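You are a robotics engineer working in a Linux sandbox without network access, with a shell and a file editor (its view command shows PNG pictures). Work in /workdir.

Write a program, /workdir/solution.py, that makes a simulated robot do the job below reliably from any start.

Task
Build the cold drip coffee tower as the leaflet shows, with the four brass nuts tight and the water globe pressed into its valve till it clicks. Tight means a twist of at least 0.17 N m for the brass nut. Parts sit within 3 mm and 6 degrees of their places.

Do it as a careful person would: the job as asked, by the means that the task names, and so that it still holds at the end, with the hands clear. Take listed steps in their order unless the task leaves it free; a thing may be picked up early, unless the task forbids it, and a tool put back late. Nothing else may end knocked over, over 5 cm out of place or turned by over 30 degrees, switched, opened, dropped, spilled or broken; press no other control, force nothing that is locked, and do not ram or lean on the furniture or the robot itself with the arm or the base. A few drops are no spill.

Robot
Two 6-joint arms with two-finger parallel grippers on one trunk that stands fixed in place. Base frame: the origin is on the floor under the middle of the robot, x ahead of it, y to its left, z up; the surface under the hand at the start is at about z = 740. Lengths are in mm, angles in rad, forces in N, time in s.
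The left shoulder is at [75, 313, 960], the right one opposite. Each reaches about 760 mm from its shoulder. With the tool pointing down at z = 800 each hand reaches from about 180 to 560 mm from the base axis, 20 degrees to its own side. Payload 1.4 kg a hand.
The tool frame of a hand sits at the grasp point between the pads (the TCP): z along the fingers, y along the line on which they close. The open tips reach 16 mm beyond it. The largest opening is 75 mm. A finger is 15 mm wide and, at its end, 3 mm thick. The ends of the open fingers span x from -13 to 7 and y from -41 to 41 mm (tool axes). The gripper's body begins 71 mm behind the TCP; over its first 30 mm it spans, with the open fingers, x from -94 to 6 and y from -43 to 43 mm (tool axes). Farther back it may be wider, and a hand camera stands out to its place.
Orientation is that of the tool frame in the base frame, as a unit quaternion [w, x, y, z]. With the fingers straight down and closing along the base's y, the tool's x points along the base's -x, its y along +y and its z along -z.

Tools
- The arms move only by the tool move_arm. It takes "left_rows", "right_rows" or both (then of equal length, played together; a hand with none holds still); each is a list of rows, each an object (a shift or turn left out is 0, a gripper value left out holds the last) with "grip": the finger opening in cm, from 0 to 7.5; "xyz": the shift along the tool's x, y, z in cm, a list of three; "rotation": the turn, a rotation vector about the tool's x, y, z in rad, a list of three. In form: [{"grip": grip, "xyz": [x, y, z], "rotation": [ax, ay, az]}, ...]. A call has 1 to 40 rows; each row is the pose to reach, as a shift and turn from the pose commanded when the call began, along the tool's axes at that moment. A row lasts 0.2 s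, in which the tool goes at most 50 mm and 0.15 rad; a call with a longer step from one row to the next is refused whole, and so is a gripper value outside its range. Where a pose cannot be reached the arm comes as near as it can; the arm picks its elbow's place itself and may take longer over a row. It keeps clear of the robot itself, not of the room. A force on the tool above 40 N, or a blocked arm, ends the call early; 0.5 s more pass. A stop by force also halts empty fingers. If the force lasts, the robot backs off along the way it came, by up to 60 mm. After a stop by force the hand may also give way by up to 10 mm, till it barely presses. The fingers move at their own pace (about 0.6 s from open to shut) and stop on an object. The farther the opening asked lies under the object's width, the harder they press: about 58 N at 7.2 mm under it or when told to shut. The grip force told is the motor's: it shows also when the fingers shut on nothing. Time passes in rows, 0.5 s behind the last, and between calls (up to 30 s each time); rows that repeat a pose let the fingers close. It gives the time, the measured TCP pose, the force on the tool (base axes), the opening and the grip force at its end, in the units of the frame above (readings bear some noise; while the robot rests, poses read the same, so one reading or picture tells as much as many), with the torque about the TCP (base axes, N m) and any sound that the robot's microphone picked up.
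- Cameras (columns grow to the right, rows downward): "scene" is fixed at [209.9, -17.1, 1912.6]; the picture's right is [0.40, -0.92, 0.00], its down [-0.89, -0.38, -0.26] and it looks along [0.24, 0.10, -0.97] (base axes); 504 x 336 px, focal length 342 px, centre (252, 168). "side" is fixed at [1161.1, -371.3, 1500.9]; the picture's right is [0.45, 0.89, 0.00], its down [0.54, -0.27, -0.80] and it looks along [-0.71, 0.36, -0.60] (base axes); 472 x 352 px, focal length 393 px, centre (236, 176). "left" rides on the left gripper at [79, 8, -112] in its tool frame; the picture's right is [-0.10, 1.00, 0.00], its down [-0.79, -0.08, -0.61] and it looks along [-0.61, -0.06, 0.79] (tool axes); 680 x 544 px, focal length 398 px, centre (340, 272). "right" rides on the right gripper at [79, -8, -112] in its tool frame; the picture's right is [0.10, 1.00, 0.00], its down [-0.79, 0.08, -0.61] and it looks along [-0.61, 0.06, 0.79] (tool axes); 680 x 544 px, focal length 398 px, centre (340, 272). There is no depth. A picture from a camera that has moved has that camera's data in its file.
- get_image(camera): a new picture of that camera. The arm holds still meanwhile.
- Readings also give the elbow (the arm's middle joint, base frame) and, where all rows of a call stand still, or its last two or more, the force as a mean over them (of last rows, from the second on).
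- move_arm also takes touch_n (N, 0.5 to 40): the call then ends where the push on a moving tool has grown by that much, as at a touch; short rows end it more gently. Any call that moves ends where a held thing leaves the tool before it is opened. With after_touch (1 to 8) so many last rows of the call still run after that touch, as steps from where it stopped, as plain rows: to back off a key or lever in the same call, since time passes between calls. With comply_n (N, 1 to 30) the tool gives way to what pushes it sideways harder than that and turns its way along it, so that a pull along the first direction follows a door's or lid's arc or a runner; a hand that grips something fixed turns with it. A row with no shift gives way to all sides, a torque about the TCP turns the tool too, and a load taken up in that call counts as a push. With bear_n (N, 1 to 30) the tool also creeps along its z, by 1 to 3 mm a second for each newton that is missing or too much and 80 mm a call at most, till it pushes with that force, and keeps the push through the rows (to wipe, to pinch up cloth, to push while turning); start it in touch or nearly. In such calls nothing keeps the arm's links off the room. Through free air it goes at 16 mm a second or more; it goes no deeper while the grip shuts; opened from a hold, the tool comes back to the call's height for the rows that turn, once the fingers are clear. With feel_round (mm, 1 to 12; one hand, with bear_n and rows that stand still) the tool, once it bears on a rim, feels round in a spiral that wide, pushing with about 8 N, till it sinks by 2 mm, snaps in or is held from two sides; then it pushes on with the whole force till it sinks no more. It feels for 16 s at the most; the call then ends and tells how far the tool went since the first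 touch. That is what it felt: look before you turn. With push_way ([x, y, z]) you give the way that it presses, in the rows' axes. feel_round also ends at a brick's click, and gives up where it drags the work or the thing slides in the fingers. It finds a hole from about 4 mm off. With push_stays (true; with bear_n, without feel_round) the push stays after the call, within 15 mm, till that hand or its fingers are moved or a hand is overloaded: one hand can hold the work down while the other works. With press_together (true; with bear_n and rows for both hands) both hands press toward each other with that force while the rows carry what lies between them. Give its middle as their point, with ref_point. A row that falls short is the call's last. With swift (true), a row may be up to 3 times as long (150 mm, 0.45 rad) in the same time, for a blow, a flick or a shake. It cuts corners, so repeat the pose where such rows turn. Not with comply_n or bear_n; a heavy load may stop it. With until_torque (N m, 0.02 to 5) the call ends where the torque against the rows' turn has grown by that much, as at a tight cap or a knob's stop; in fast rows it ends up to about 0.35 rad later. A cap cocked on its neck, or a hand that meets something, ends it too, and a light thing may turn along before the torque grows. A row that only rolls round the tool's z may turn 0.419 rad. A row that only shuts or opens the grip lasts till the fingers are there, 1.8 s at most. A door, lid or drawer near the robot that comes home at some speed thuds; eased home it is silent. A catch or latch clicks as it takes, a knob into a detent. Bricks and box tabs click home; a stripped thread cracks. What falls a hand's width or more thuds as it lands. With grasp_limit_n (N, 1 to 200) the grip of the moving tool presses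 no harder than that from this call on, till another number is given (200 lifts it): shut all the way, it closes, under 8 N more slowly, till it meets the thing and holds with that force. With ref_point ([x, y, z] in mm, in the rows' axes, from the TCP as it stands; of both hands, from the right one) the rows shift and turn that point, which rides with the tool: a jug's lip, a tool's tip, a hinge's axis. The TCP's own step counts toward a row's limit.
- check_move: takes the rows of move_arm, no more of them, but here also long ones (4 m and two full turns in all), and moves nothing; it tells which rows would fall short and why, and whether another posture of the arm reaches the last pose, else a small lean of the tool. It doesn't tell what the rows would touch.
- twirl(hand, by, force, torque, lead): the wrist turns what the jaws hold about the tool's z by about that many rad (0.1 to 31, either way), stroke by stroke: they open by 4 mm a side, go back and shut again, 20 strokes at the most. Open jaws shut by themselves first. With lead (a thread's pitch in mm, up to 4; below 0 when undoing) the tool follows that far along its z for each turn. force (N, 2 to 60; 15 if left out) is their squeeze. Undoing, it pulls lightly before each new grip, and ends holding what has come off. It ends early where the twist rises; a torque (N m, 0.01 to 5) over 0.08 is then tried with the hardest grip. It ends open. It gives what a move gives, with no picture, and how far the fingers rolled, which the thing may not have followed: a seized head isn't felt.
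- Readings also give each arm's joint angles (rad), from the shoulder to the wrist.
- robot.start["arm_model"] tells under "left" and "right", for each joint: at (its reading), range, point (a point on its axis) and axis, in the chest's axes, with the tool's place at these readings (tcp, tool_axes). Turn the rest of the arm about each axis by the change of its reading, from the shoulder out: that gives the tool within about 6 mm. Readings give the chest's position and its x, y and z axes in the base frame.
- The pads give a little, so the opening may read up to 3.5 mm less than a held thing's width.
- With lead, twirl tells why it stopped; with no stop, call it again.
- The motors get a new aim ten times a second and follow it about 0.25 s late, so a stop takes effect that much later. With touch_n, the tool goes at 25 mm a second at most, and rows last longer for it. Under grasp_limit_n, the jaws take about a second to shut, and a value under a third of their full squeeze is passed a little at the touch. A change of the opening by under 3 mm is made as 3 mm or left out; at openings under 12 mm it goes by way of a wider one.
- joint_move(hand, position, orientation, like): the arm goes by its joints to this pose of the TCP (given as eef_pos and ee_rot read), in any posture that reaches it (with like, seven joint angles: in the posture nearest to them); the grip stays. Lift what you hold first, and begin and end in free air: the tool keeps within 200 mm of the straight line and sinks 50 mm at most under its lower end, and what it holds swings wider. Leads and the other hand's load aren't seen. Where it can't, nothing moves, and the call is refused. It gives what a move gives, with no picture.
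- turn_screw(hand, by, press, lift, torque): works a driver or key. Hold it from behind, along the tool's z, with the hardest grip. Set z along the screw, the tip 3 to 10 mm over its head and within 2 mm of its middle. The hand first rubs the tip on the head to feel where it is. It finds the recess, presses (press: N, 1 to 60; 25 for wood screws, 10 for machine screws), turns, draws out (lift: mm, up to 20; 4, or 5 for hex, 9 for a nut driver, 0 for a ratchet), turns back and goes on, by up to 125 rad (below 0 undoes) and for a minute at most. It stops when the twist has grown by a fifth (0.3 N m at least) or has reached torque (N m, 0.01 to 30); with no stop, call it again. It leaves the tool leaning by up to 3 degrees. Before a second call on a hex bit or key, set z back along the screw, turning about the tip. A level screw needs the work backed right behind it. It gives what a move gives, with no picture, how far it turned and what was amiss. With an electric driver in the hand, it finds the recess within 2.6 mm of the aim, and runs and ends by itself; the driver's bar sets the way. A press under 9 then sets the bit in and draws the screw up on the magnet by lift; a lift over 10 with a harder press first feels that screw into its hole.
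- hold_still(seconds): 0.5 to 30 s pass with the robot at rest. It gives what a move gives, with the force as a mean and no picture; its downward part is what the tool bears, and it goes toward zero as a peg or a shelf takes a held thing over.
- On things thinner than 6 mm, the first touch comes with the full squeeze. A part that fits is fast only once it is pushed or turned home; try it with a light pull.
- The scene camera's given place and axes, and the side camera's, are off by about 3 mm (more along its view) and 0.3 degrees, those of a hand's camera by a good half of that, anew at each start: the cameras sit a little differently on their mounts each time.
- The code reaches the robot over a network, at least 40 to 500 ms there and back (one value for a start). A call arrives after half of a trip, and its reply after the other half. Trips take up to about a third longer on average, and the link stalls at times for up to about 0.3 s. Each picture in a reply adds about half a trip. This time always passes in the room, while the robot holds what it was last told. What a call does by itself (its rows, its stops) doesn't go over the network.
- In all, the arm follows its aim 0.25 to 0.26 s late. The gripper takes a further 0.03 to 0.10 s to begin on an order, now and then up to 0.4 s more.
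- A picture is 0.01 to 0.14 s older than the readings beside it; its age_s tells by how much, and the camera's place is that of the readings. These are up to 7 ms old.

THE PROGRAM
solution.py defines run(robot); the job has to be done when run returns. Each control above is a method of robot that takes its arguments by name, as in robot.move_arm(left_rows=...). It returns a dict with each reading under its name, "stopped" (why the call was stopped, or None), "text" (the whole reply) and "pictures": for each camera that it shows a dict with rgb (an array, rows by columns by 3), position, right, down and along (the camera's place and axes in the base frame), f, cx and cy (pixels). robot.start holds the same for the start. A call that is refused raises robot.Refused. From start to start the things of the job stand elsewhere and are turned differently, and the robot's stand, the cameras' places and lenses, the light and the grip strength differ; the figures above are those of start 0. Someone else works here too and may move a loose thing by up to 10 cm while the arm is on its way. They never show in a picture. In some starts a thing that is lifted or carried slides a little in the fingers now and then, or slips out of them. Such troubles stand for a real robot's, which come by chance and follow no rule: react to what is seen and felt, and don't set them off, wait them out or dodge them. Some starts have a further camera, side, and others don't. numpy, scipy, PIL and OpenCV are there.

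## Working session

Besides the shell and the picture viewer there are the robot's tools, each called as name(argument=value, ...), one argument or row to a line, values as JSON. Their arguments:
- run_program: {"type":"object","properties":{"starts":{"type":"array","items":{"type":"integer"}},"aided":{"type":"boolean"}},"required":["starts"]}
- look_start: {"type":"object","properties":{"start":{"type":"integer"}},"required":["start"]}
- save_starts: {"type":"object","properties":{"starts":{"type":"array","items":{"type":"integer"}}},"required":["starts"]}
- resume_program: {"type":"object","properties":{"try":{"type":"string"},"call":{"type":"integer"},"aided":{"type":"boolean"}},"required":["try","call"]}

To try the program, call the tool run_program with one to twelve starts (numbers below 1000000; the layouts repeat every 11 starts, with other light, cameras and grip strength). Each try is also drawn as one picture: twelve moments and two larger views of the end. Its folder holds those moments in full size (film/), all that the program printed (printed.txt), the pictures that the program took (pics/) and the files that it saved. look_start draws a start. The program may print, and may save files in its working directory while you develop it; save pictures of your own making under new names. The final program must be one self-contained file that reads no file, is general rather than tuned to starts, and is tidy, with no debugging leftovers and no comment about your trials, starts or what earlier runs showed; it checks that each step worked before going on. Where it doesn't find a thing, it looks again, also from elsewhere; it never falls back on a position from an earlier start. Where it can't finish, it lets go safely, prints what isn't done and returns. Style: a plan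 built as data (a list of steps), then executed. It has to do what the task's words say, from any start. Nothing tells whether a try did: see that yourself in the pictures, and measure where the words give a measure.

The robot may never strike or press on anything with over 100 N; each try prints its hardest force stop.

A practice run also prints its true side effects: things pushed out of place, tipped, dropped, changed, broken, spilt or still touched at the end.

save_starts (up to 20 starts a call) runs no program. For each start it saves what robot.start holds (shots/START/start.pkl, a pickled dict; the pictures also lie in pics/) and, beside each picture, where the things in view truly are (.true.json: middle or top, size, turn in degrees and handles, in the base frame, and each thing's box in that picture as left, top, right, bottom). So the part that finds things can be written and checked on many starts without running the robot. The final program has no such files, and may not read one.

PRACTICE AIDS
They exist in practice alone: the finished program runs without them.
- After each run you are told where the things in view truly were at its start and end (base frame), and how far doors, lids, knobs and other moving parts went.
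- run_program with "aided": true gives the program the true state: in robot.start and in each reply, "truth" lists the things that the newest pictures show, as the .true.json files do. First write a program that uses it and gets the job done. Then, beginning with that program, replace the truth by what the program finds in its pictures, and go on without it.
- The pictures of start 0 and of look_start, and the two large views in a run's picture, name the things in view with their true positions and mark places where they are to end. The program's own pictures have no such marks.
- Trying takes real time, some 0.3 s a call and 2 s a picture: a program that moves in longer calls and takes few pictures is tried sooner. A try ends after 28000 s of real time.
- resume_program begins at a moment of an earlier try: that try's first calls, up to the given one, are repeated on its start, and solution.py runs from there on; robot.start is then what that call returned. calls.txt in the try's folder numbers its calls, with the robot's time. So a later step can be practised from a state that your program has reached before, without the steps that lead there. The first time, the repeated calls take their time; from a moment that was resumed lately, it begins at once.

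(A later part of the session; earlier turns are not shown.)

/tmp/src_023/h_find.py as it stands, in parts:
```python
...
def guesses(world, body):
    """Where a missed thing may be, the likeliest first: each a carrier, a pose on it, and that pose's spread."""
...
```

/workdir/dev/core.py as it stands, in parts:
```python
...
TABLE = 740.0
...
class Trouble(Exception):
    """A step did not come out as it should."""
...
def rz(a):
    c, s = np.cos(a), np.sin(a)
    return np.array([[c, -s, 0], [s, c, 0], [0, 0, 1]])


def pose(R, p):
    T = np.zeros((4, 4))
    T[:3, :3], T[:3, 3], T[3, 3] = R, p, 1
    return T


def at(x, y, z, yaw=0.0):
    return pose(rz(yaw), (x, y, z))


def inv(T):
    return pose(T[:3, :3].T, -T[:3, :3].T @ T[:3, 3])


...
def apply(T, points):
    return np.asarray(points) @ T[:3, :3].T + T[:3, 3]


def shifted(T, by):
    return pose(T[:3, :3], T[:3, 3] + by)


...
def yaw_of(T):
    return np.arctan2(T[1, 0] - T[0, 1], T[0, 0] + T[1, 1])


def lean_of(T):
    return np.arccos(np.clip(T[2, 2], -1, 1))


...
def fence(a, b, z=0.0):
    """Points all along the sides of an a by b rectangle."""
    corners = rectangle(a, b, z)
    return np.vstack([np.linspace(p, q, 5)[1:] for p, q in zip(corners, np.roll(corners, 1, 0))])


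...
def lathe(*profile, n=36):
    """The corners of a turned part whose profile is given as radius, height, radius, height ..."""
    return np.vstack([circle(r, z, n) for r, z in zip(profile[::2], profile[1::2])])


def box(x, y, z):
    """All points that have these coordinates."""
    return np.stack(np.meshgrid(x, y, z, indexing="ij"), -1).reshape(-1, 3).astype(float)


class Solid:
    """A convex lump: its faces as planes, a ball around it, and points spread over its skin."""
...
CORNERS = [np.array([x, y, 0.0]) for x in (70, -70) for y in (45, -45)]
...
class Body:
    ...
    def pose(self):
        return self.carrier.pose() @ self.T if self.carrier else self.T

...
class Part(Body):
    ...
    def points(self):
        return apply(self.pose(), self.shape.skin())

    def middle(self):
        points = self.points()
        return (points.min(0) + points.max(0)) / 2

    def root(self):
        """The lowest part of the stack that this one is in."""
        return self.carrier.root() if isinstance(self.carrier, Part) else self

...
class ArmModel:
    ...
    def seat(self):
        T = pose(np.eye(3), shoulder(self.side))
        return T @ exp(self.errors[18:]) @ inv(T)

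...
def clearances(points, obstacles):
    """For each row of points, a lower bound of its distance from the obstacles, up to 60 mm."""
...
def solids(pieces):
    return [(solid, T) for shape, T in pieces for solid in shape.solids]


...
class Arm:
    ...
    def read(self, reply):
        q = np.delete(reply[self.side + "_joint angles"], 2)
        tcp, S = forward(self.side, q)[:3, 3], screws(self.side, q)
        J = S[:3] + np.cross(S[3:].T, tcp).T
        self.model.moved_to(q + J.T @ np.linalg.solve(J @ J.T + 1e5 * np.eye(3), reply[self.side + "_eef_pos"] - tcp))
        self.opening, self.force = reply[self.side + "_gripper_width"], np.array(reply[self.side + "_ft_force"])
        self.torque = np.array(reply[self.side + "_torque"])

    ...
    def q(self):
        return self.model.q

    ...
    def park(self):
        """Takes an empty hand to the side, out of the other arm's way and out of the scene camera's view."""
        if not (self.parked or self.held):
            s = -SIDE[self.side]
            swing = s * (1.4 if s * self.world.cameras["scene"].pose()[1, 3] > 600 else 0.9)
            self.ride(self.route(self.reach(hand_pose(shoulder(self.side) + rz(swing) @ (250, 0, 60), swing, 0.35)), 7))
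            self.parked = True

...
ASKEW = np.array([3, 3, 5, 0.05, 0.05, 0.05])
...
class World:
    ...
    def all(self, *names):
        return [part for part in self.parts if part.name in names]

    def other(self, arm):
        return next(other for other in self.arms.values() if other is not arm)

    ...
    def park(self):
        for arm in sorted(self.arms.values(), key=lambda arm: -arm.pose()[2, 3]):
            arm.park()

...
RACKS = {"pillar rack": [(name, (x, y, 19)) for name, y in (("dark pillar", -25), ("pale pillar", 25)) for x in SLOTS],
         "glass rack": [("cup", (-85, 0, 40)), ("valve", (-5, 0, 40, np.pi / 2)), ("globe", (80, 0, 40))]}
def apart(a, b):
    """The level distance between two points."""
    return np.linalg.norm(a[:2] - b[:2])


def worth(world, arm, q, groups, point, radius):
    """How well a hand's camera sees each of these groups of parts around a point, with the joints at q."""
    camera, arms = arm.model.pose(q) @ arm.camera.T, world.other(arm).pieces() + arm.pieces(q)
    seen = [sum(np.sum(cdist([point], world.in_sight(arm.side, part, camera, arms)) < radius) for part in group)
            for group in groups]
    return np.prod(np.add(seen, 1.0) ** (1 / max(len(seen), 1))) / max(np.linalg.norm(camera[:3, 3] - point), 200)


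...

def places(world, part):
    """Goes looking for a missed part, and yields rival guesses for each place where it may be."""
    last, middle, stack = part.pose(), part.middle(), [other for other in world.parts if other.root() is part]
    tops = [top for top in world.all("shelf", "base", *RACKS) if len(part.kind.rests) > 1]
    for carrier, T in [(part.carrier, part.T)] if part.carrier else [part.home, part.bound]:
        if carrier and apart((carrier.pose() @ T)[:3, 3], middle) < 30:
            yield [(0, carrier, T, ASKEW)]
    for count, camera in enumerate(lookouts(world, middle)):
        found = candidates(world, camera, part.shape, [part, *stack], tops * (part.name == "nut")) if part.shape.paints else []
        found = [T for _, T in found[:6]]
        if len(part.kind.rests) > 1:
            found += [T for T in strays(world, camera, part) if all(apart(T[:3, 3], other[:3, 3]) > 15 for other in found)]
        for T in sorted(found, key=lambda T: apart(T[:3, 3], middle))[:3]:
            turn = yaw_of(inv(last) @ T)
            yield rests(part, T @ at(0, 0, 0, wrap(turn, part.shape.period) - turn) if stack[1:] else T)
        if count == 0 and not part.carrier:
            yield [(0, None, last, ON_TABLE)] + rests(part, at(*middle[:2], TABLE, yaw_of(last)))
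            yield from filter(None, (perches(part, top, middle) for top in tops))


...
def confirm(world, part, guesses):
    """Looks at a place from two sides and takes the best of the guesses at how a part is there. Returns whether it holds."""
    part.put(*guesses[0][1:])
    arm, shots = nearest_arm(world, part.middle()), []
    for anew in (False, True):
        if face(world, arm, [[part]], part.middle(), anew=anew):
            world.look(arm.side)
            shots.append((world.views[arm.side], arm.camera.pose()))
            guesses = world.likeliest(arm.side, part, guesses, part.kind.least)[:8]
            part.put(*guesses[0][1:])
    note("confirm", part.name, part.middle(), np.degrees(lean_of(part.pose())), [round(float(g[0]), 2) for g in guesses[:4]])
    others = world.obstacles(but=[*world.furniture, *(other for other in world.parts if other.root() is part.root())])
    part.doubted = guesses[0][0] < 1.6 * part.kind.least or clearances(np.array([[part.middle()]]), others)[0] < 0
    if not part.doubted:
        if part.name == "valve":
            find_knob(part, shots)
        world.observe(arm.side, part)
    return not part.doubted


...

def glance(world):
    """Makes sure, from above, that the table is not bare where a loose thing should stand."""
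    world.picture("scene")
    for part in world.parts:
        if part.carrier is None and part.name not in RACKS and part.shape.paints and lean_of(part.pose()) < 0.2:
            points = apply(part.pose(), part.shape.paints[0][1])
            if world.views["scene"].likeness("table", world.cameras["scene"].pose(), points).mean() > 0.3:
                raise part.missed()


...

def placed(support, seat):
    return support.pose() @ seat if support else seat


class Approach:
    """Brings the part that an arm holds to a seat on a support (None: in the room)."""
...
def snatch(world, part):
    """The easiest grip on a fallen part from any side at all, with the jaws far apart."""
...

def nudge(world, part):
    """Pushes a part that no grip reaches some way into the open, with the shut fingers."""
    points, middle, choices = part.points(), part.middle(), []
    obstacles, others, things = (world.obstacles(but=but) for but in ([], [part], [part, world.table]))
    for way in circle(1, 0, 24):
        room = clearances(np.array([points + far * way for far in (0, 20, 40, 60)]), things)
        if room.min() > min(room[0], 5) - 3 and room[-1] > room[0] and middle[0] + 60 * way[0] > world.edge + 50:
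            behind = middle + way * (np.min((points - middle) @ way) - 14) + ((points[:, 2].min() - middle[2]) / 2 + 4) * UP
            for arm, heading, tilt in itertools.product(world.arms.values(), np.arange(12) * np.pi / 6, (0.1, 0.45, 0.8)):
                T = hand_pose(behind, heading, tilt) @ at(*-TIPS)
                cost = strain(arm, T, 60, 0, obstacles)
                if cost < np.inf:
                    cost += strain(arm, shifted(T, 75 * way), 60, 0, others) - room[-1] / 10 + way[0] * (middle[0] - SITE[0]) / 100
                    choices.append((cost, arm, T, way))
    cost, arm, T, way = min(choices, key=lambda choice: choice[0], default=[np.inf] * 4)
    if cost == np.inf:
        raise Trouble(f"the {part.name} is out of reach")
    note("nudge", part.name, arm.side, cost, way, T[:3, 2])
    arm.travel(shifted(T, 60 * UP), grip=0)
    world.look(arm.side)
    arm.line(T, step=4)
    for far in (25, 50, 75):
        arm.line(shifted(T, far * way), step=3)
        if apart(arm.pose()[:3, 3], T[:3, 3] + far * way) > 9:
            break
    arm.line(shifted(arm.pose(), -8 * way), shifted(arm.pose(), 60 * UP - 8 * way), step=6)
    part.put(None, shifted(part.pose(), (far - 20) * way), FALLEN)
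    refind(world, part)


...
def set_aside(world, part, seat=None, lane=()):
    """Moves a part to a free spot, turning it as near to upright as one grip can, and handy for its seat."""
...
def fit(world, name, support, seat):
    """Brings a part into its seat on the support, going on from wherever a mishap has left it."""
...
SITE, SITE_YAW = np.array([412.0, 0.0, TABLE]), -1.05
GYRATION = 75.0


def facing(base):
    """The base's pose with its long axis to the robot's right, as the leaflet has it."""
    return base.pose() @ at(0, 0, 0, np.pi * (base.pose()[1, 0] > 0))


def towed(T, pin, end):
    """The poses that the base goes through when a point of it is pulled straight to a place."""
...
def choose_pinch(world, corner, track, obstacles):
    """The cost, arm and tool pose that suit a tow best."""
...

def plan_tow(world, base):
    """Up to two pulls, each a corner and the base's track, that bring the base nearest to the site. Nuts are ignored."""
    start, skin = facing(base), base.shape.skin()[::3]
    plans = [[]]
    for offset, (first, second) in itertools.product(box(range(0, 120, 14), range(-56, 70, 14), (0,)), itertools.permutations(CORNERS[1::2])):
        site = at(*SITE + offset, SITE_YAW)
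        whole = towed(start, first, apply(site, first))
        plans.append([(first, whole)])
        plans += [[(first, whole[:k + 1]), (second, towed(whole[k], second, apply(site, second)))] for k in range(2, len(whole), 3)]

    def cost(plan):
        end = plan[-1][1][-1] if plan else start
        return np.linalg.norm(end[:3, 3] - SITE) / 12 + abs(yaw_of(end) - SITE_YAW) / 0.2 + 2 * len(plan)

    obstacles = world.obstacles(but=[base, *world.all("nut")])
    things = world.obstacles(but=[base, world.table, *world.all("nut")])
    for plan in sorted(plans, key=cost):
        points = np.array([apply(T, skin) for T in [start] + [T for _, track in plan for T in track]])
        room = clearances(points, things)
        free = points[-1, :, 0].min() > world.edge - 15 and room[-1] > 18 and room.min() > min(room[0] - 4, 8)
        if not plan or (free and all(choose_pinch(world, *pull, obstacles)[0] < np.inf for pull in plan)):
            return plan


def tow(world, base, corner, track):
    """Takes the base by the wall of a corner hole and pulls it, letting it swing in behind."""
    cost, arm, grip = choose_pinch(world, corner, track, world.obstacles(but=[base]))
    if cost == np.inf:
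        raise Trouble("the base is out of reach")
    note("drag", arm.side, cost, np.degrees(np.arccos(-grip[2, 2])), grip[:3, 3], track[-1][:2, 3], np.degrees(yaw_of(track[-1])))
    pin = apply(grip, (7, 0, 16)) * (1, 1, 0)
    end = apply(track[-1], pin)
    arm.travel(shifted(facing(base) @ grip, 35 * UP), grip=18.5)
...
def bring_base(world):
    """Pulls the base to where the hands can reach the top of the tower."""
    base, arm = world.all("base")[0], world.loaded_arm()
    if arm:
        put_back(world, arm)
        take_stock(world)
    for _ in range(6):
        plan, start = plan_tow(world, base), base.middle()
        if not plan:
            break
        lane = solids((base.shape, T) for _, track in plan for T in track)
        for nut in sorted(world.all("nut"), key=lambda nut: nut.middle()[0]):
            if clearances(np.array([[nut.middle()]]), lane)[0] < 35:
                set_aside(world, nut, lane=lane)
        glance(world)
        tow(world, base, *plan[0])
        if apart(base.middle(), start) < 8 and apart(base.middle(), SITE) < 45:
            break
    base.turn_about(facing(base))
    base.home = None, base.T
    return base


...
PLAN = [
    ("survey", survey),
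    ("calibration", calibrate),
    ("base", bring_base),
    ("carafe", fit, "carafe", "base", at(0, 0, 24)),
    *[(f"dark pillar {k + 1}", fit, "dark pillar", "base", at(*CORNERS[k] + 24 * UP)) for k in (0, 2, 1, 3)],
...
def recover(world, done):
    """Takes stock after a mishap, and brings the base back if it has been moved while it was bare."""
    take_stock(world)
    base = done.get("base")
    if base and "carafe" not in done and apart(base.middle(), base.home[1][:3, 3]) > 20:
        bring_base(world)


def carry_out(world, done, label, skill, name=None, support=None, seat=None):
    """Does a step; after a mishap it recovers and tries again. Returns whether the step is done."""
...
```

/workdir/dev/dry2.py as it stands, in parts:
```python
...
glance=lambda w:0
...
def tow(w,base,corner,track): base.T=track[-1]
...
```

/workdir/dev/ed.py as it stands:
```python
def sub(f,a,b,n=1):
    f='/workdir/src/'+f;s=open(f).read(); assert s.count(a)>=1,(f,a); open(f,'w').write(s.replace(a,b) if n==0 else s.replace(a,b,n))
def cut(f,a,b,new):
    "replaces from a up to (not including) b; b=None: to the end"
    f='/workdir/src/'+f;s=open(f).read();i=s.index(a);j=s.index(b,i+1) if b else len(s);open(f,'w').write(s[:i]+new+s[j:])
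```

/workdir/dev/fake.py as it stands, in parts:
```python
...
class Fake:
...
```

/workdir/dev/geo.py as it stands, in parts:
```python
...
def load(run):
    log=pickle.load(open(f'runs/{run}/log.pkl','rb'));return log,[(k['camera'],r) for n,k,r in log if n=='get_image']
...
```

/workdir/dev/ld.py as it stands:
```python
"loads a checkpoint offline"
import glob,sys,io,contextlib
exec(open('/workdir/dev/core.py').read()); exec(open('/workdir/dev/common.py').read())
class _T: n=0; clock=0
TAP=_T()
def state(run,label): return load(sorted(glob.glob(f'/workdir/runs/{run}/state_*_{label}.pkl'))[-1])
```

View /workdir/v/a.png

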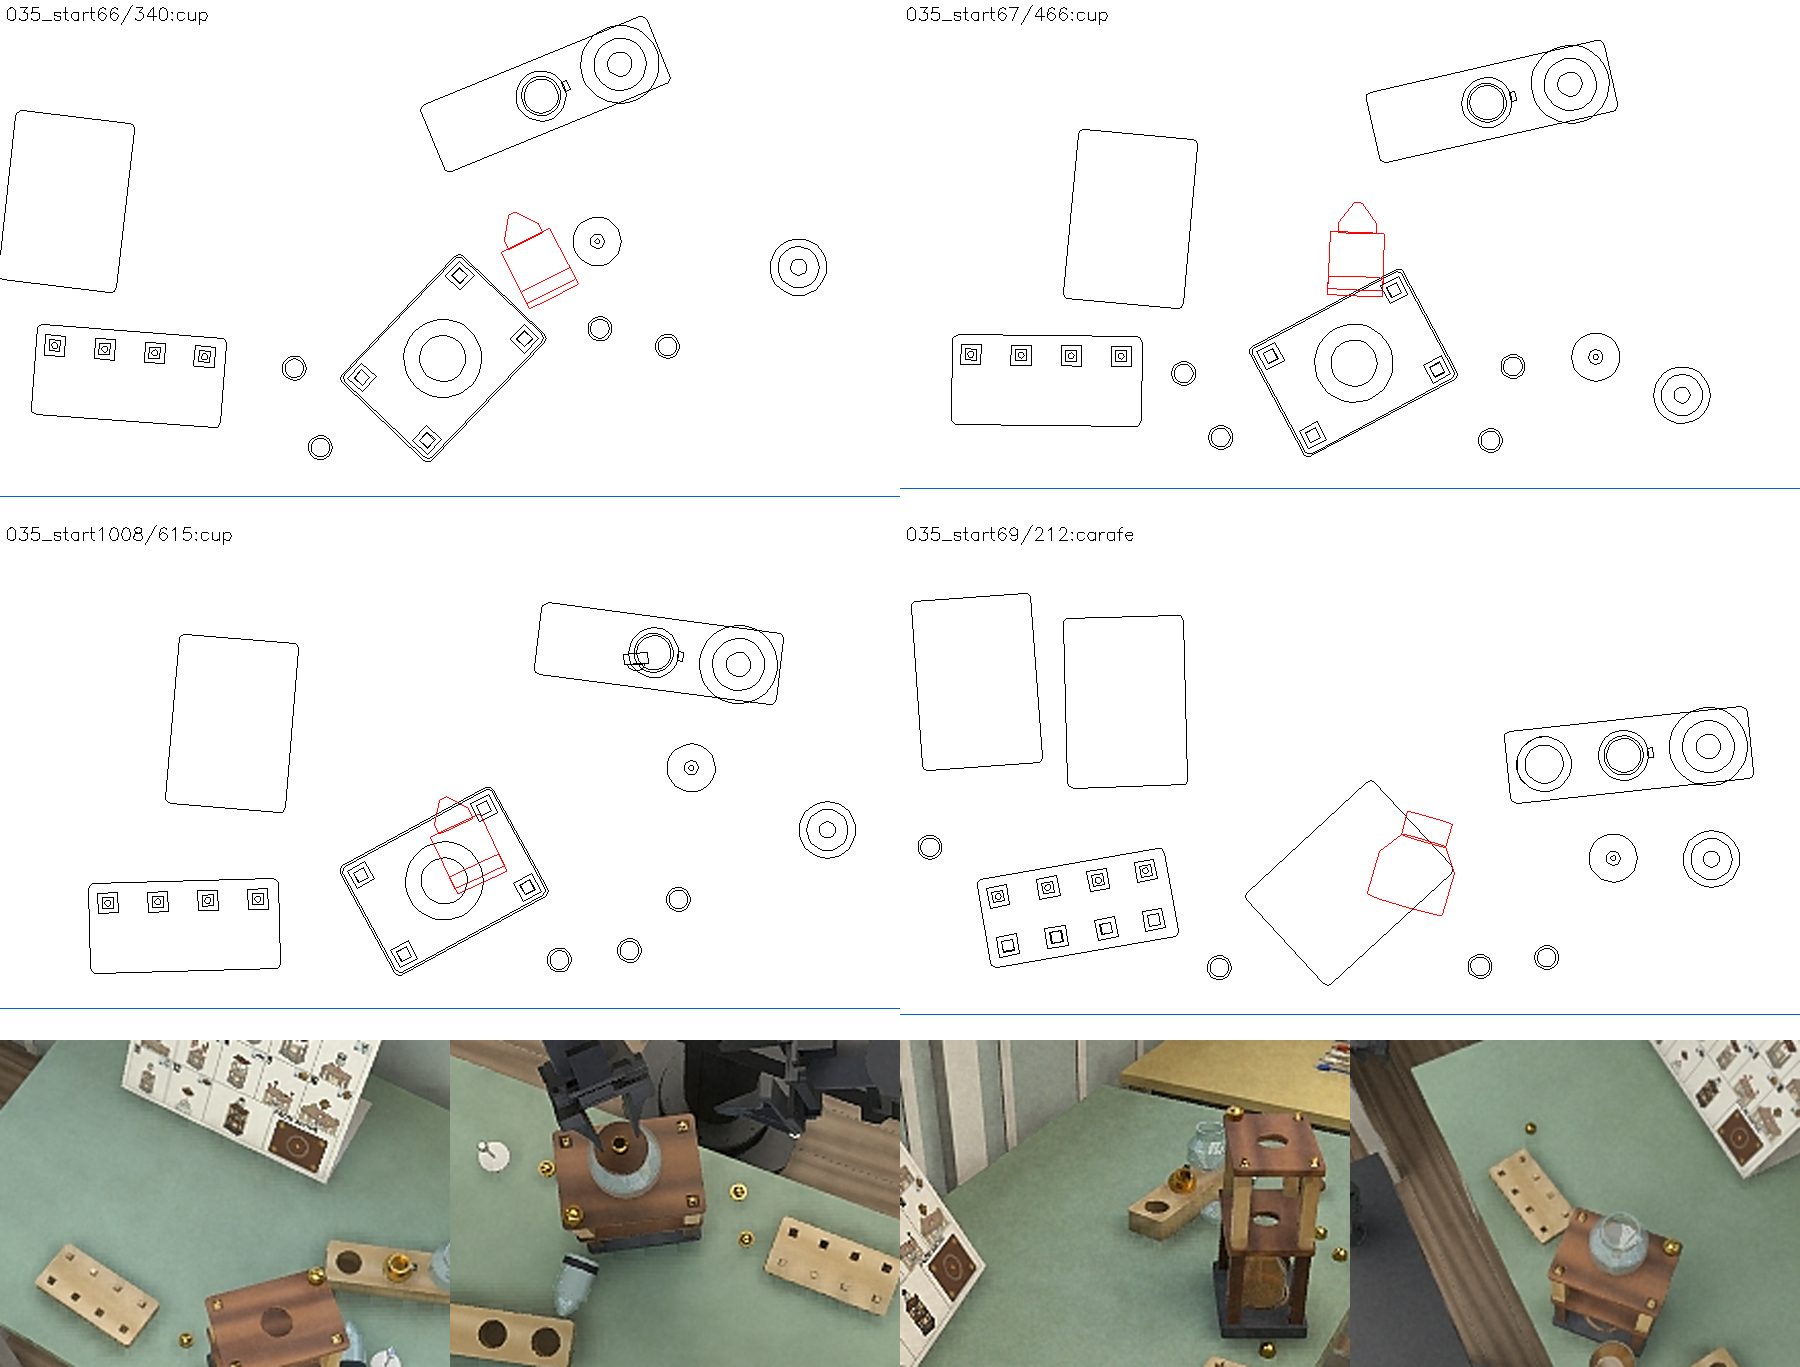

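```bash
cd /workdir/dev; export OMP_NUM_THREADS=1; cp -r ../src src_035; cat > e1.py <<'E'
from ed import *
f='h_find'
sub(f,'''    for carrier, T in [(part.carrier, part.T)] if part.carrier else [part.home, part.bound]:
        if carrier and apart((carrier.pose() @ T)[:3, 3], middle) < 30:
            yield [(0, carrier, T, ASKEW)]
''','''    seats = [(part.carrier, part.T)] if part.carrier else [part.bound, *holes(world, part)]
    for off, carrier, T in sorted(((apart(placed(*seat)[:3, 3], middle), *seat) for seat in seats), key=lambda seat: seat[0]):
        if carrier and off < 70:
            yield [(0, carrier, T, ASKEW)]
''')
sub(f,'''def places(world, part):''','''def holes(world, part):
    """The empty seats in the racks into which a part may fall."""
    seats = [(rack, at(*spot)) for rack in world.all(*RACKS) for _, spot in RACKS[rack.name] if part.name in dict(RACKS[rack.name])]
    return [(rack, T) for rack, T in seats if not any(other.carrier is rack and apart(other.T[:3, 3], T[:3, 3]) < 15 for other in world.parts)]


def places(world, part):''')
sub(f,'''clearances(np.array([[part.middle()]]), others)[0] < 0''','''clearances(part.points()[None], others)[0] < -9''')
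f='i_hand'
sub(f,'''def placed(support, seat):
    return support.pose() @ seat if support else seat


''','')
sub('h_find','''def worth(world''','''def placed(support, seat):
    return support.pose() @ seat if support else seat


def worth(world''')
sub(f,'''    if cost == np.inf:
        raise Trouble(f"the {part.name} is out of reach")
''','''    if cost == np.inf:
        part.doubted = True
        raise Trouble(f"the {part.name} is out of reach")
''')
E
cat ed.py; python3 e1.py; sed -n '/def distance/,/^$/p' ../src/b_shape.py; cat build.py | head -30
```

```text
def sub(f,a,b,n=1):
    f='/workdir/src/'+f;s=open(f).read(); assert s.count(a)>=1,(f,a); open(f,'w').write(s.replace(a,b) if n==0 else s.replace(a,b,n))
def cut(f,a,b,new):
    "replaces from a up to (not including) b; b=None: to the end"
    f='/workdir/src/'+f;s=open(f).read();i=s.index(a);j=s.index(b,i+1) if b else len(s);open(f,'w').write(s[:i]+new+s[j:])
    def distance(self, points):
        """A lower bound of each point's distance; negative inside."""
        return (points @ self.planes[:, :3].T + self.planes[:, 3]).max(-1)

#!/usr/bin/env python3
"build.py [tail.py]: src/*.py -> dev/core.py ; solution.py = core + dev tail, or the final file"
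import glob,sys,re
src=''.join(open(f).read() for f in sorted(glob.glob('/workdir/src/*.py')))
open('/workdir/dev/core.py','w').write(src)
clean=re.sub(r'\n# dbg\{.*?# \}dbg\n','\n',src,flags=re.S)
clean=''.join(l for l in clean.splitlines(True) if not re.match(r'\s*(note|report|keep|mishap)\(',l) and not l.rstrip().endswith('# dbg'))
clean=re.sub(r'\n{4,}','\n\n\n',clean).rstrip()+'\n'
compile(clean,'final','exec');open('/workdir/dev/final.py','w').write(clean)
if len(sys.argv)>1:
    open('/workdir/solution.py','w').write(clean if sys.argv[1]=='final' else src.rstrip()+'\n\n\n'+''.join(open(f).read() for f in sys.argv[1:]))Traceback (most recent call last):
  File "/workdir/dev/e1.py", line 3, in <module>
    sub(f,'''    for carrier, T in [(part.carrier, part.T)] if part.carrier else [part.home, part.bound]:
    ~~~^^^^^^^^^^^^^^^^^^^^^^^^^^^^^^^^^^^^^^^^^^^^^^^^^^^^^^^^^^^^^^^^^^^^^^^^^^^^^^^^^^^^^^^^^^^^^^^^^^
            if carrier and apart((carrier.pose() @ T)[:3, 3], middle) < 30:
            ^^^^^^^^^^^^^^^^^^^^^^^^^^^^^^^^^^^^^^^^^^^^^^^^^^^^^^^^^^^^^^^
    ...<4 lines>...
                yield [(0, carrier, T, ASKEW)]
                ^^^^^^^^^^^^^^^^^^^^^^^^^^^^^^
    ''')
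    ^^^^
  File "/workdir/dev/ed.py", line 2, in sub
    f='/workdir/src/'+f;s=open(f).read(); assert s.count(a)>=1,(f,a); open(f,'w').write(s.replace(a,b) if n==0 else s.replace(a,b,n))
                          ~~~~^^^
FileNotFoundError: [Errno 2] No such file or directory: '/workdir/src/h_find'
```

```bash
cd /workdir/dev; export OMP_NUM_THREADS=1; sed -i "s#f='/workdir/src/'+f;#f='/workdir/src/'+f+'.py'*(not f.endswith('.py'));#" ed.py; python3 e1.py; cat > e2.py <<'E'
from ed import *
f='h_find'
cut(f,'    others = world.obstacles(but=[*world.furniture, *(other for other in world.parts if other.root() is part.root())])','    if not part.doubted:','''    others = solids((other.shape, other.pose()) for other in world.parts if other.root() is not part.root() and not other.doubted)
    inside = clearances(np.array([[part.middle()]]), others)[0] < 0 or clearances(part.points()[None], others)[0] < -9
    part.doubted = inside or guesses[0][0] < 1.6 * part.kind.least
''')
f='j_base'
cut(f,'def plan_tow(world, base):','def tow(world','''def plan_tow(world, base):
    """Up to two pulls, each a corner and the base's track, that bring the base nearest to the site; and what may have to make way."""
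    start, skin = facing(base), base.shape.skin()[::3]
    plans = [[]]
    for offset, (first, second) in itertools.product(box(range(0, 120, 14), range(-56, 70, 14), (0,)), itertools.permutations(CORNERS[1::2])):
        site = at(*SITE + offset, SITE_YAW)
        whole = towed(start, first, apply(site, first))
        plans.append([(first, whole)])
        plans += [[(first, whole[:k + 1]), (second, towed(whole[k], second, apply(site, second)))] for k in range(2, len(whole), 3)]

    def cost(plan):
        end = plan[-1][1][-1] if plan else start
        return np.linalg.norm(end[:3, 3] - SITE) / 12 + abs(yaw_of(end) - SITE_YAW) / 0.2 + 2 * len(plan)

    def works(plan, obstacles, things):
        points = np.array([apply(T, skin) for T in [start] + [T for _, track in plan for T in track]])
        room = clearances(points, things)
        free = points[-1, :, 0].min() > world.edge - 15 and room[-1] > 18 and room.min() > min(room[0] - 4, 8)
        return free and all(choose_pinch(world, *pull, obstacles)[0] < np.inf for pull in plan)

    plans.sort(key=cost)
    best = np.inf, [], []
    for effort, names in MOVABLE:
        loose = world.all(*names)
        obstacles, things = world.obstacles(but=[base, *loose]), world.obstacles(but=[base, *loose, world.table])
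        better = (plan for plan in plans if cost(plan) + effort < best[0])
        plan = next((plan for plan in better if not plan or works(plan, obstacles, things)), None)
        best = best if plan is None else (cost(plan) + effort, plan, loose)
    return best[1:]


''')
sub(f,'GYRATION = 75.0\n','''GYRATION = 75.0
# What may be moved out of the base's way, and the effort of it.
MOVABLE = (0, ["nut"]), (3, ["nut", "carafe", "filter", "lid"]), (5, ["nut", "carafe", "filter", "lid", "shelf"])
''')
cut(f,'        plan, start = plan_tow(world, base), base.middle()','        glance(world)','''        (plan, loose), start = plan_tow(world, base), base.middle()
        if not plan:
            break
        lane = solids((base.shape, T) for _, track in plan for T in track)
        for part in sorted(loose, key=lambda part: part.middle()[0]):
            if clearances(part.points()[None], lane)[0] < (8 if part.name == "shelf" else 23):
                set_aside(world, part, lane=lane)
''')
E
python3 e2.py; python3 build.py; cat dry2.py | tail -22; ls /workdir/runs/029_start48 | grep state | head -3
```

```text
def tow(w,base,corner,track): base.T=track[-1]
_ride=Arm.ride
def ride(arm,way,**k):
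    if way is not None:
        obs,load=arm.world.obstacles(arm),arm.held and (arm.held.shape,arm.held.T)
        qs=np.vstack([np.linspace(a,b,int(arm.length(b-a)/8)+2) for a,b in zip(way[1:-2],way[2:-1])])
        g=arm.clearance(qs,obs,load=load);i=g.argmin();GAPS.append(g[i])
        if g[i]<14:
            ds=[(arm.clearance([qs[i]],solids([(p.shape,p.pose())]),load=load)[0],p.name) for p in arm.world.parts if p is not arm.held]
            print(f'   skim {LABEL[0]} {arm.side} {g[i]:.0f} at {i}/{len(qs)} ends {g[0]:.0f} {g[-1]:.0f}',min(ds)[1],round(min(ds)[0]),arm.held and arm.held.name,[f.name for f in traceback.extract_stack()][-4:-1],flush=True)
    _ride(arm,way,**k)
Arm.ride=ride
for st in map(int,sys.argv[3:]):
    T0=time.time();rng=np.random.default_rng([seed,st]);GAPS=[];LABEL=[0]
    w,done=state(f'029_start{st}','calibration');R=Fake(st%11);w.robot=R
    if w.edge>500: w.edge=288.
    for a in w.arms.values(): R.q[a.side]=a.command=a.q;R.w[a.side]=a.opening
    print('start',st,flush=True)
    for step in PLAN[2:]:
        LABEL[0]=step[0]
        if not carry_out(w,done,*step): print('FAILED',step[0]);break
    print(f'  end {time.time()-T0:.0f}s sim {R.t:.0f} mishaps {w.mishaps} gaps',np.percentile(GAPS,[0,5,25]),flush=True)
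state_137_base.pkl
state_166_carafe.pkl
state_197_dark_pillar_1.pkl
```

```bash
cd /workdir/dev; export OMP_NUM_THREADS=1; cat > e3.py <<'E'
from ed import *
f='j_base'
cut(f,'    def works(plan, obstacles, things):','def tow(world','''    def blocks(part, points):
        room = clearances(points, solids([(part.shape, part.pose())]))
        return room.min() < 22 if part.name == "nut" else room[-1] < 18 or room.min() < min(room[0] - 4, 8)

    best = cost([]), [], []
    for plan in itertools.takewhile(lambda plan: cost(plan) < best[0], sorted(plans, key=cost)):
        points = np.array([apply(T, skin) for _, track in plan for T in track])
        lane = solids((base.shape, T) for _, track in plan for T in track)
        blocking = [part for part in world.parts if part is not base and not part.carrier and blocks(part, lane)]
        total, obstacles = cost(plan) + sum(EFFORT.get(part.name, np.inf) for part in blocking), world.obstacles(but=[base, *blocking])
        if total < best[0] and points[-1, :, 0].min() > world.edge - 15:
            best = (total, plan, blocking) if all(choose_pinch(world, *pull, obstacles)[0] < np.inf for pull in plan) else best
    return best[1:]


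''')
cut(f,'    def blocks(part, points):','def tow(world','''    def blocks(part, poses):
        room = clearances(np.array([apply(inv(T), part.points()) for T in poses]), solids([(base.shape, np.eye(4))]))
        return room.min() < 23 if part.name == "nut" else room[-1] < 18 or room.min() < min(room[0] - 4, 8)

    best, things = (cost([]), [], []), [part for part in world.parts if part is not base and not part.carrier]
    for plan in itertools.takewhile(lambda plan: cost(plan) < best[0], sorted(plans, key=cost)):
        poses = [T for _, track in plan for T in track]
        blocking = [part for part in things if blocks(part, poses)]
        total = cost(plan) + sum(EFFORT.get(part.name, np.inf) for part in blocking)
        if total < best[0] and apply(poses[-1], skin)[:, 0].min() > world.edge - 15:
            obstacles = world.obstacles(but=[base, *blocking])
            best = (total, plan, blocking) if all(choose_pinch(world, *pull, obstacles)[0] < np.inf for pull in plan) else best
    return best[1:]


''')
cut(f,'    def blocks(part, poses):','    best, things','''    def blocks(part, points):
        room = clearances(points, solids([(part.shape, part.pose())]))
        return room.min() < 23 if part.name == "nut" else room[-1] < 18 or room.min() < min(room[0] - 4, 8)

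''')
sub(f,'''        poses = [T for _, track in plan for T in track]
        blocking = [part for part in things if blocks(part, poses)]''','''        points = np.array([apply(T, skin) for _, track in plan for T in track])
        blocking = [part for part in things if blocks(part, points)]''')
sub(f,'apply(poses[-1], skin)[:, 0].min()','points[-1, :, 0].min()')
sub(f,'''    plans = [[]]
''','''    plans = []
''')
sub(f,'base.shape.skin()[::3]','np.vstack([fence(174, 124, z) for z in (5, 22)])')
cut(f,'# What may be moved out','\n\ndef facing','''EFFORT = {"nut": 0, "carafe": 3, "filter": 3, "lid": 3, "shelf": 5}      # of moving a thing out of the base's way
''')
sub(f,'and what may have to make way','and what has to make way')
cut(f,'        (plan, loose), start','        glance(world)','''        (plan, blocking), start = plan_tow(world, base), base.middle()
        if not plan:
            break
        for part in sorted(blocking, key=lambda part: part.middle()[0]):
            set_aside(world, part, lane=solids((base.shape, T) for _, track in plan for T in track))
''')
E
python3 e3.py; sed -n '/^def fence/,/^$/p;/^def rectangle/,/^$/p;/def skin/,/^$/p' ../src/*.py
```

```text
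def rectangle(a, b, z, r=0.0):
    """The corners of an a by b rectangle at height z, rounded with radius r."""
    return np.array([[sx * (a / 2 - r) + r * np.cos(t + k * np.pi / 2), sy * (b / 2 - r) + r * np.sin(t + k * np.pi / 2), z]
                     for k, (sx, sy) in enumerate(((1, 1), (-1, 1), (-1, -1), (1, -1)))
                     for t in (np.linspace(0, np.pi / 2, 5) if r else [0])])

def fence(a, b, z=0.0):
    """Points all along the sides of an a by b rectangle."""
    corners = rectangle(a, b, z)
    return np.vstack([np.linspace(p, q, 5)[1:] for p, q in zip(corners, np.roll(corners, 1, 0))])

    def skin(self, spacing):
        points = [self.hull.points[self.hull.vertices]]
        for corners in self.hull.points[self.hull.simplices]:
            n = int(np.linalg.norm(corners - np.roll(corners, 1, 0), axis=1).max() / spacing * 2) + 1
            points.append(np.array([(i, j, n - i - j) for i in range(n + 1) for j in range(n + 1 - i)]) @ corners / n)
        points = np.vstack(points)
        return points[np.unique(np.round(points / spacing), axis=0, return_index=True)[1]]

    def skin(self):
        if self._skin is None:
            self._skin = np.vstack([solid.skin(self.spacing) for solid in self.solids])
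        return self._skin
```

```bash
cd /workdir/dev; export OMP_NUM_THREADS=1; python3 - <<'E'
from ed import *
sub('j_base','np.vstack([fence(174, 124, z) for z in (5, 22)])','base.shape.skin()[::3]')
E
python3 build.py; cat > t26.py <<'E'
"tow plans, old against new"
exec(open('ld.py').read())
new=plan_tow
s=open('src_035/j_base.py').read(); exec(s[s.index('def plan_tow'):s.index('def tow(')]); old=plan_tow
for run in [f'029_start{s}' for s in range(48,60)]+['035_start68','035_start63']:
    w,done=state(run,'calibration'); base=w.all('base')[0]
    if w.edge>500: w.edge=288.
    t=time.time();a=old(w,base);t1=time.time();b,bl=new(w,base);t2=time.time()
    e=lambda p:(len(p),np.round(p[-1][1][-1][:2,3]).tolist(),round(np.degrees(yaw_of(p[-1][1][-1])))) if p else None
    print(run,e(a),e(b),[p.name for p in bl],f'{t1-t:.1f} {t2-t1:.1f}')
E
python3 t26.py
```

```text
029_start48 (1, [418.0, 15.0], -49) (1, [418.0, 15.0], -49) ['nut', 'nut', 'nut'] 0.2 0.2
029_start49 (2, [410.0, 10.0], -64) (2, [410.0, 10.0], -64) ['nut', 'nut', 'nut'] 0.3 0.5
029_start50 (1, [420.0, 7.0], -45) (1, [420.0, 7.0], -45) ['nut', 'nut'] 0.2 0.2
029_start51 (2, [414.0, 5.0], -56) (2, [414.0, 5.0], -56) ['nut', 'nut', 'nut', 'nut'] 0.3 0.3
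029_start52 (2, [465.0, 13.0], -68) (2, [465.0, 13.0], -68) ['nut', 'nut', 'nut', 'nut'] 1.2 3.2
029_start53 (2, [409.0, -5.0], -64) (2, [409.0, -5.0], -64) ['nut', 'nut', 'nut', 'nut'] 0.3 0.3
029_start54 (1, [421.0, 3.0], -38) (1, [421.0, 3.0], -38) ['nut', 'nut', 'nut'] 0.1 0.3
029_start55 (1, [420.0, 11.0], -42) (1, [420.0, 11.0], -42) ['nut', 'nut', 'nut'] 0.1 0.3
029_start56 (2, [410.0, -4.0], -63) (2, [410.0, -4.0], -63) ['nut', 'nut', 'nut'] 0.2 0.3
029_start57 (2, [414.0, 18.0], -57) (2, [414.0, 18.0], -57) ['nut', 'nut', 'nut', 'nut'] 0.3 0.6
029_start58 (1, [420.0, 12.0], -41) (1, [420.0, 12.0], -41) ['nut', 'nut', 'nut', 'nut'] 0.2 0.2
029_start59 (1, [418.0, 16.0], -48) (1, [418.0, 16.0], -48) ['nut', 'nut', 'nut'] 0.1 0.2
035_start68 (1, [515.0, 27.0], -51) (2, [411.0, 0.0], -60) ['carafe', 'nut', 'nut', 'nut', 'nut'] 1.0 0.7
035_start63 (2, [468.0, 14.0], -60) (2, [468.0, 14.0], -60) ['nut', 'nut', 'nut', 'nut'] 1.0 2.6
```

```bash
cd /workdir/dev; export OMP_NUM_THREADS=1; cat > t27.py <<'E'
"t27.py seed n: someone moves a thing by up to 10 cm; can the base still be brought?"
exec(open('dry_lib.py').read())
V=0
for k in range(int(sys.argv[2])):
    T0=time.time();rng=np.random.default_rng([int(sys.argv[1]),k]);GAPS=[];LABEL=[0];st=48+k%11
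    w,done=state(f'029_start{st}','calibration');R=Fake(st%11);w.robot=R
    if w.edge>500: w.edge=288.
    for a in w.arms.values(): R.q[a.side]=a.command=a.q;R.w[a.side]=a.opening
    name=rng.choice(['carafe','carafe','base','base','shelf','filter'])
    part=min(w.all(name),key=lambda p:abs(p.middle()[1]));T=part.T
    for _ in range(200):
        d=rz(rng.uniform(0,7))@(rng.uniform(50,100),0,0);part.T=shifted(T@at(0,0,0,rng.uniform(-.4,.4)),d)
        if clearances(part.points()[None],w.obstacles(but=[part,w.table]))[0]>3 and part.points()[:,0].min()>w.edge: break
    else: part.T=T
    out=io.StringIO()
    with contextlib.redirect_stdout(out):
        ok=all(carry_out(w,done,*step) for step in PLAN[2:4])
    b=w.all('base')[0]
    print(k,st,name,np.round(d[:2]),'ok' if ok else 'FAILED',np.round(b.middle()[:2]),round(np.degrees(yaw_of(facing(b)))),f'{time.time()-T0:.0f}s',[p.name for p in w.parts if p.tried and p.name!='nut'],out.getvalue().strip().split('\n')[-2:][0][:70],flush=True)
E
(timeout 560 python3 t27.py 1 33 > /tmp/a1.txt 2>&1 &) ; timeout 560 python3 t27.py 2 33 > /tmp/a2.txt 2>&1; sleep 3; cat /tmp/a1.txt /tmp/a2.txt
```

```text
0 48 base [53. 21.] ok [405.  17.] -69 21s ['carafe'] 
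1 49 base [ 40. -31.] ok [419.   6.] -45 20s ['carafe'] 
2 50 base [ 45. -27.] ok [428.  18.] -57 21s ['carafe'] 
3 51 base [ 50. -23.] ok [413.  -0.] -61 30s ['carafe'] 
4 52 base [-46. -19.] ok [449.  18.] -86 25s ['carafe'] 
5 53 shelf [10. 54.] ok [409.  -5.] -64 24s ['carafe'] 
6 54 shelf [-71.  28.] ok [421.   3.] -38 19s ['carafe'] 
7 55 shelf [ -7. -52.] ok [420.  11.] -42 22s ['carafe'] 
8 56 carafe [81. 21.] ok [410.  -4.] -63 18s ['carafe'] 
9 57 carafe [-63. -26.] ok [411.   0.] -59 25s ['carafe'] 
10 58 carafe [19. 64.] ok [421.   2.] -38 35s ['carafe'] 
11 48 filter [82. 14.] ok [418.  15.] -49 20s ['carafe'] 
12 49 filter [-50. -14.] ok [412.   0.] -60 17s ['carafe'] 
13 50 carafe [-34.  41.] ok [418.  16.] -48 12s ['carafe'] 
14 51 filter [-18. -69.] ok [414.   5.] -56 26s ['carafe'] 
15 52 carafe [ 64. -57.] ok [466.  -1.] -68 23s ['carafe'] 
16 53 base [ -5. -70.] ok [414.   4.] -57 26s ['carafe'] 
17 54 shelf [-68.  47.] ok [421.   3.] -38 18s ['carafe'] 
18 55 base [ 4. 51.] ok [410.  11.] -62 26s ['carafe'] 
19 56 carafe [ 79. -35.] ok [410.  -4.] -63 20s ['carafe'] 
20 57 base [ 18. -73.] ok [428.  32.] -57 25s ['carafe'] 
21 58 base [-93.   7.] ok [407.   5.] -67 39s ['carafe'] 
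22 48 carafe [-59.   8.] ok [419.   5.] -46 20s ['carafe'] 
23 49 carafe [ 31. -70.] ok [410.  10.] -64 19s ['carafe'] 
0 48 filter [-42. -75.] ok [418.  15.] -49 22s ['carafe'] 
1 49 carafe [ 58. -18.] ok [410.  10.] -64 19s ['carafe'] 
2 50 base [ 64. -26.] ok [421.   2.] -39 19s ['carafe'] 
3 51 filter [-71. -31.] ok [414.   5.] -56 31s ['carafe'] 
4 52 filter [-10. -66.] ok [465.  13.] -68 26s ['carafe'] 
5 53 shelf [-14.  50.] ok [409.  -5.] -64 23s ['carafe'] 
6 54 carafe [-48.  51.] ok [421.  13.] -41 31s ['carafe'] 
7 55 base [-22.  64.] ok [408.   8.] -65 27s ['carafe'] 
8 56 base [ 33. -89.] ok [411.  -2.] -62 71s ['carafe'] 
9 57 filter [-60.  19.] ok [414.  18.] -57 26s ['carafe'] 
10 58 shelf [-44. -28.] ok [420.  12.] -41 30s ['carafe'] 
11 48 base [74. 18.] ok [420.  -3.] -22 19s ['carafe'] 
12 49 base [73.  3.] ok [424.   0.] -59 26s ['carafe'] 
13 50 shelf [-56.   9.] ok [420.   7.] -45 15s ['carafe'] 
14 51 filter [ 21. -83.] ok [414.   5.] -56 28s ['carafe'] 
15 52 filter [-22.  77.] ok [465.  13.] -68 24s ['carafe'] 
16 53 carafe [ 31. -66.] ok [409.  -5.] -64 25s ['carafe'] 
17 54 carafe [80. 40.] ok [414.  -0.] -61 34s ['carafe'] 
18 55 base [-4. 54.] ok [411.  12.] -61 29s ['carafe'] 
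19 56 filter [-83.  23.] ok [410.  -4.] -63 18s ['carafe'] 
```

```bash
cd /workdir/runs; for r in 029_start55 028_start40 026_start35 035_start1008; do echo == $r; grep -v "^      \|^  File\|^    \|Traceback\|Trouble" $r/out.txt | grep -B4 -A4 "the base is not" | cut -c1-130 | head -14;  grep "base at" $r/out.txt | tail -2; done
```

```text
== 029_start55
[171 t382] fit dark pillar left 0.53 44.0 [-0.   -3.52 91.77] 20 0.1
[176 t393] pick miss [0.42 0.12 0.13] [0.13 0.45 0.28]
[177 t394] closed 19.2 [-0.05 -0.85  0.23] [0.22 0.34 0.43]
[178 t398] lifted 19.2 [ 0.4  0.4 -3.2]
dark pillar 1: the base is not where it should be
[187 t421] MISHAP
[195 t448] confirm base [423.29   9.55 751.82] 0.01 [1.48, 1.12]
[206 t476] aligned [-0.38 -0.76 -0.91]
[207 t480] gap [ 0.51 -0.07  2.84] 8 [0.3 0.5 2.2]
[140 t318] base at [427.77   4.9  740.03] -43.18
== 028_start40
cup: the cup can't be made out in the hand
[488 t1045] MISHAP
[488 t1045] FAILED cup
[489 t1053] put down
pale pillar 1: the base is not where it should be
[498 t1066] MISHAP
[507 t1095] confirm base [ 545.71 -309.8   773.25] 8.1 [0.17, -0.0]
[510 t1103] confirm base [ 601.56 -289.78  767.22] 11.34 [0.24, -0.0]
[514 t1118] confirm base [438.56  14.06 751.63] 0.03 [0.0, -0.0, -0.25]
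--
[545 t1204] confirm glass rack [ 642.81 -198.09  760.38] 0.15 [0.0, -0.0, -0.25]
pale pillar 1: the glass rack is nowhere to be seen
[562 t1239] MISHAP
[570 t1260] confirm glass rack [ 643.78 -198.96  760.39] 0.16 [1.53, 1.52, 1.29]
[150 t354] base at [479.55  16.94 739.75] -91.48
[181 t401] base at [440.7    8.77 740.03] -62.24
== 026_start35
[206 t468] fit carafe right 0.0 23.0 [-2.47 -1.42 85.83]
[211 t478] pick miss [-0.89  1.71 -1.26] [-0.07 -0.31 -0.2 ]
[214 t485] closed 45.4 [-2.18 -0.01 -1.12] [ 0.05 -0.48 -0.14]
[215 t488] lifted 45.4 [ 1.4  0.  -3.5]
carafe: the base is not where it should be
[223 t501] MISHAP
[231 t530] confirm base [415.  25. 752.] 0.0 [-0.0, -0.25]
[234 t543] confirm base [378.07  29.51 751.9 ] 0.0 [1.55, 1.31]
[243 t568] aligned [-0.61  1.33  0.45]
[172 t422] base at [512.91   0.33 739.74] -99.45
[205 t468] base at [437.54  -2.67 740.01] -55.29
== 035_start1008
[287 t801] fit carafe right 0.3 23.0 [-2.47 -1.42 85.83] 46 0.04
[292 t813] pick miss [ 0.09  0.26 -0.36] [-0.13  0.03  0.04]
[293 t815] closed 44.9 [-0.82 -0.49 -2.66] [0.03 0.01 0.02]
[294 t817] lifted 44.9 [-0.1  0.4 -4. ]
carafe: the base is not where it should be
[303 t834] MISHAP
[313 t875] confirm base [427.96  -2.99 751.94] 0.03 [0.0, -0.0, -0.25]
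[317 t887] confirm base [470.   0. 752.] 0.0 [-0.0, -0.25]
[320 t898] confirm base [472.77  28.73 751.86] 0.02 [1.43, 1.2]
[375 t1039] base at [437.51  23.59 739.92] -42.25
[396 t1086] base at [420.47   8.2  740.02] -60.77
```

```bash
cd /workdir/dev; export OMP_NUM_THREADS=1; cat > t28.py <<'E'
exec(open('dry_lib.py').read())
for run,n,pos in ((66,340,None),(67,466,(566,-60)),(1008,615,(545,-181))):
    T0=time.time();rng=np.random.default_rng(0);GAPS=[];LABEL=[0]
    w,_=load(f'/workdir/runs/035_start{run}/state_{n}_mishap.pkl');R=Fake(1);w.robot=R
    for a in w.arms.values(): R.q[a.side]=a.command=a.q;R.w[a.side]=a.opening
    cup=w.all('cup')[0]
    if pos: cup.T=shifted(cup.T,np.r_[pos-cup.middle()[:2],0])
    print(run,cup.middle(),cup.pose()[:3,2],snatch(w,cup).cost,clearances(cup.points()[None],w.obstacles(but=[cup,w.table])))
    sh=[p for p in w.all('shelf') if p.fitted][0]
    if run==66:
        w.all('filter')[0].T=at(400,-400,TABLE); print('without filter',snatch(w,cup).cost)
    try: fit(w,'cup',sh,at(0,0,12));print('ok')
    except Trouble as e: print(e)
E
timeout 550 python3 t28.py
```

```text
66 [518.818 -89.69  767.321] [-0.892 -0.451  0.005] inf [8.373]
without filter inf
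  [10s t0] aside right [ 534. -150.  740.] -1.57 1.57 
  [10s t0] fit cup right 2.96 80.0 [-2.518  0.675 34.491] 55 89.71
   skim 0 right 8 at 120/121 ends 60 8 shelf 8 None ['pick', 'pick', 'travel']
  [10s t14] put down
   skim 0 right 11 at 0/26 ends 11 35 shelf 11 cup ['put_down', 'align', 'travel']
  [11s t42] fit cup right 0.37 37.0 [ 0.881 -3.287 33.192] 55 0.0
ok
67 [566.    -60.    768.434] [-0.999  0.039  0.01 ] inf [9.79]
  [6s t0] nudge cup right -1.82 [-0.259 -0.966  0.   ] [ 0.217  0.377 -0.9  ]
  [7s t41] fit cup right 3.97 55.0 [-1.266  0.339 35.359] 55 89.42
ok
1008 [ 545.    -181.     768.385] [-0.907 -0.421  0.013] 0.42051447914456686 [10.332]
  [1s t0] fit cup right 3.43 55.0 [-1.266 -0.339 35.359] 55 89.23
ok
```

```bash
cd /workdir/dev; export OMP_NUM_THREADS=1; cat > e4.py <<'E'
from ed import *
f='i_hand'
sub(f,'''        part.doubted = True
        raise Trouble(f"the {part.name} is out of reach")
''','''        return make_room(world, part)
''')
sub(f,'''def nudge(world, part):''','''def make_room(world, part):
    """Moves away the nearest of the small things that stand around a fallen part."""
    around = [(Solid(lathe(110, 0, 110, 60)), at(*part.middle()[:2], TABLE))]
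    others = [other for other in world.all("carafe", "filter", "lid", "nut") if not other.carrier
              and lean_of(other.pose()) < 0.2 < lean_of(part.pose()) and apart(other.middle(), part.middle()) < 110]
    if not others:
        part.doubted = True
        raise Trouble(f"the {part.name} is out of reach")
    set_aside(world, min(others, key=lambda other: apart(other.middle(), part.middle())), lane=around)


def nudge(world, part):''')
f='z_plan'
sub(f,'''if it has been moved while it was bare."""''','''if it has been moved while its near holes are free."""''')
sub(f,'''"carafe" not in done''','''"dark pillar 2" not in done''')
E
python3 e4.py; python3 build.py; sed -i '/if run==66:/,+1d' t28.py; sed -i 's/,(67,466,(566,-60)),(1008,615,(545,-181))/,/' t28.py; timeout 300 python3 t28.py; cat > t29.py <<'E'
"base moved with the carafe and a pillar in it"
exec(open('dry_lib.py').read())
for st,label,d in ((49,'carafe',(90,10,0)),(53,'dark_pillar_3',(80,-50,0))):
    T0=time.time();rng=np.random.default_rng(0);GAPS=[];LABEL=[0]
    w,done=state(f'029_start{st}',label);R=Fake(st%11);w.robot=R
    for a in w.arms.values(): R.q[a.side]=a.command=a.q;R.w[a.side]=a.opening
    w.park();b=done['base'];b.T=shifted(b.T,np.array(d));recover(w,done);print(b.middle(),np.degrees(yaw_of(b.T)))
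E
timeout 250 python3 t29.py
```

```text
66 [518.818 -89.69  767.321] [-0.892 -0.451  0.005] inf [8.373]
  [15s t0] aside right [ 554. -250.  740.] 0.0 0.0 
  [15s t0] fit filter right 0.35 37.0 [-4.36  -1.168 73.99 ] 14 0.01
  [15s t15] put down
  [23s t44] aside right [ 354. -220.  740.] -1.57 1.57 
  [23s t44] fit cup right 2.78 80.0 [-2.518  0.675 34.491] 55 89.71
  [23s t60] put down
   skim 0 right 11 at 0/98 ends 11 60 shelf 11 cup ['put_down', 'align', 'travel']
  [24s t90] fit cup right 0.45 30.0 [ 0.837 -3.122 33.598] 55 0.0
ok
[421.273   6.56  751.974] -35.30993254522313
[410.036  -3.58  751.963] -62.975141408419475
```

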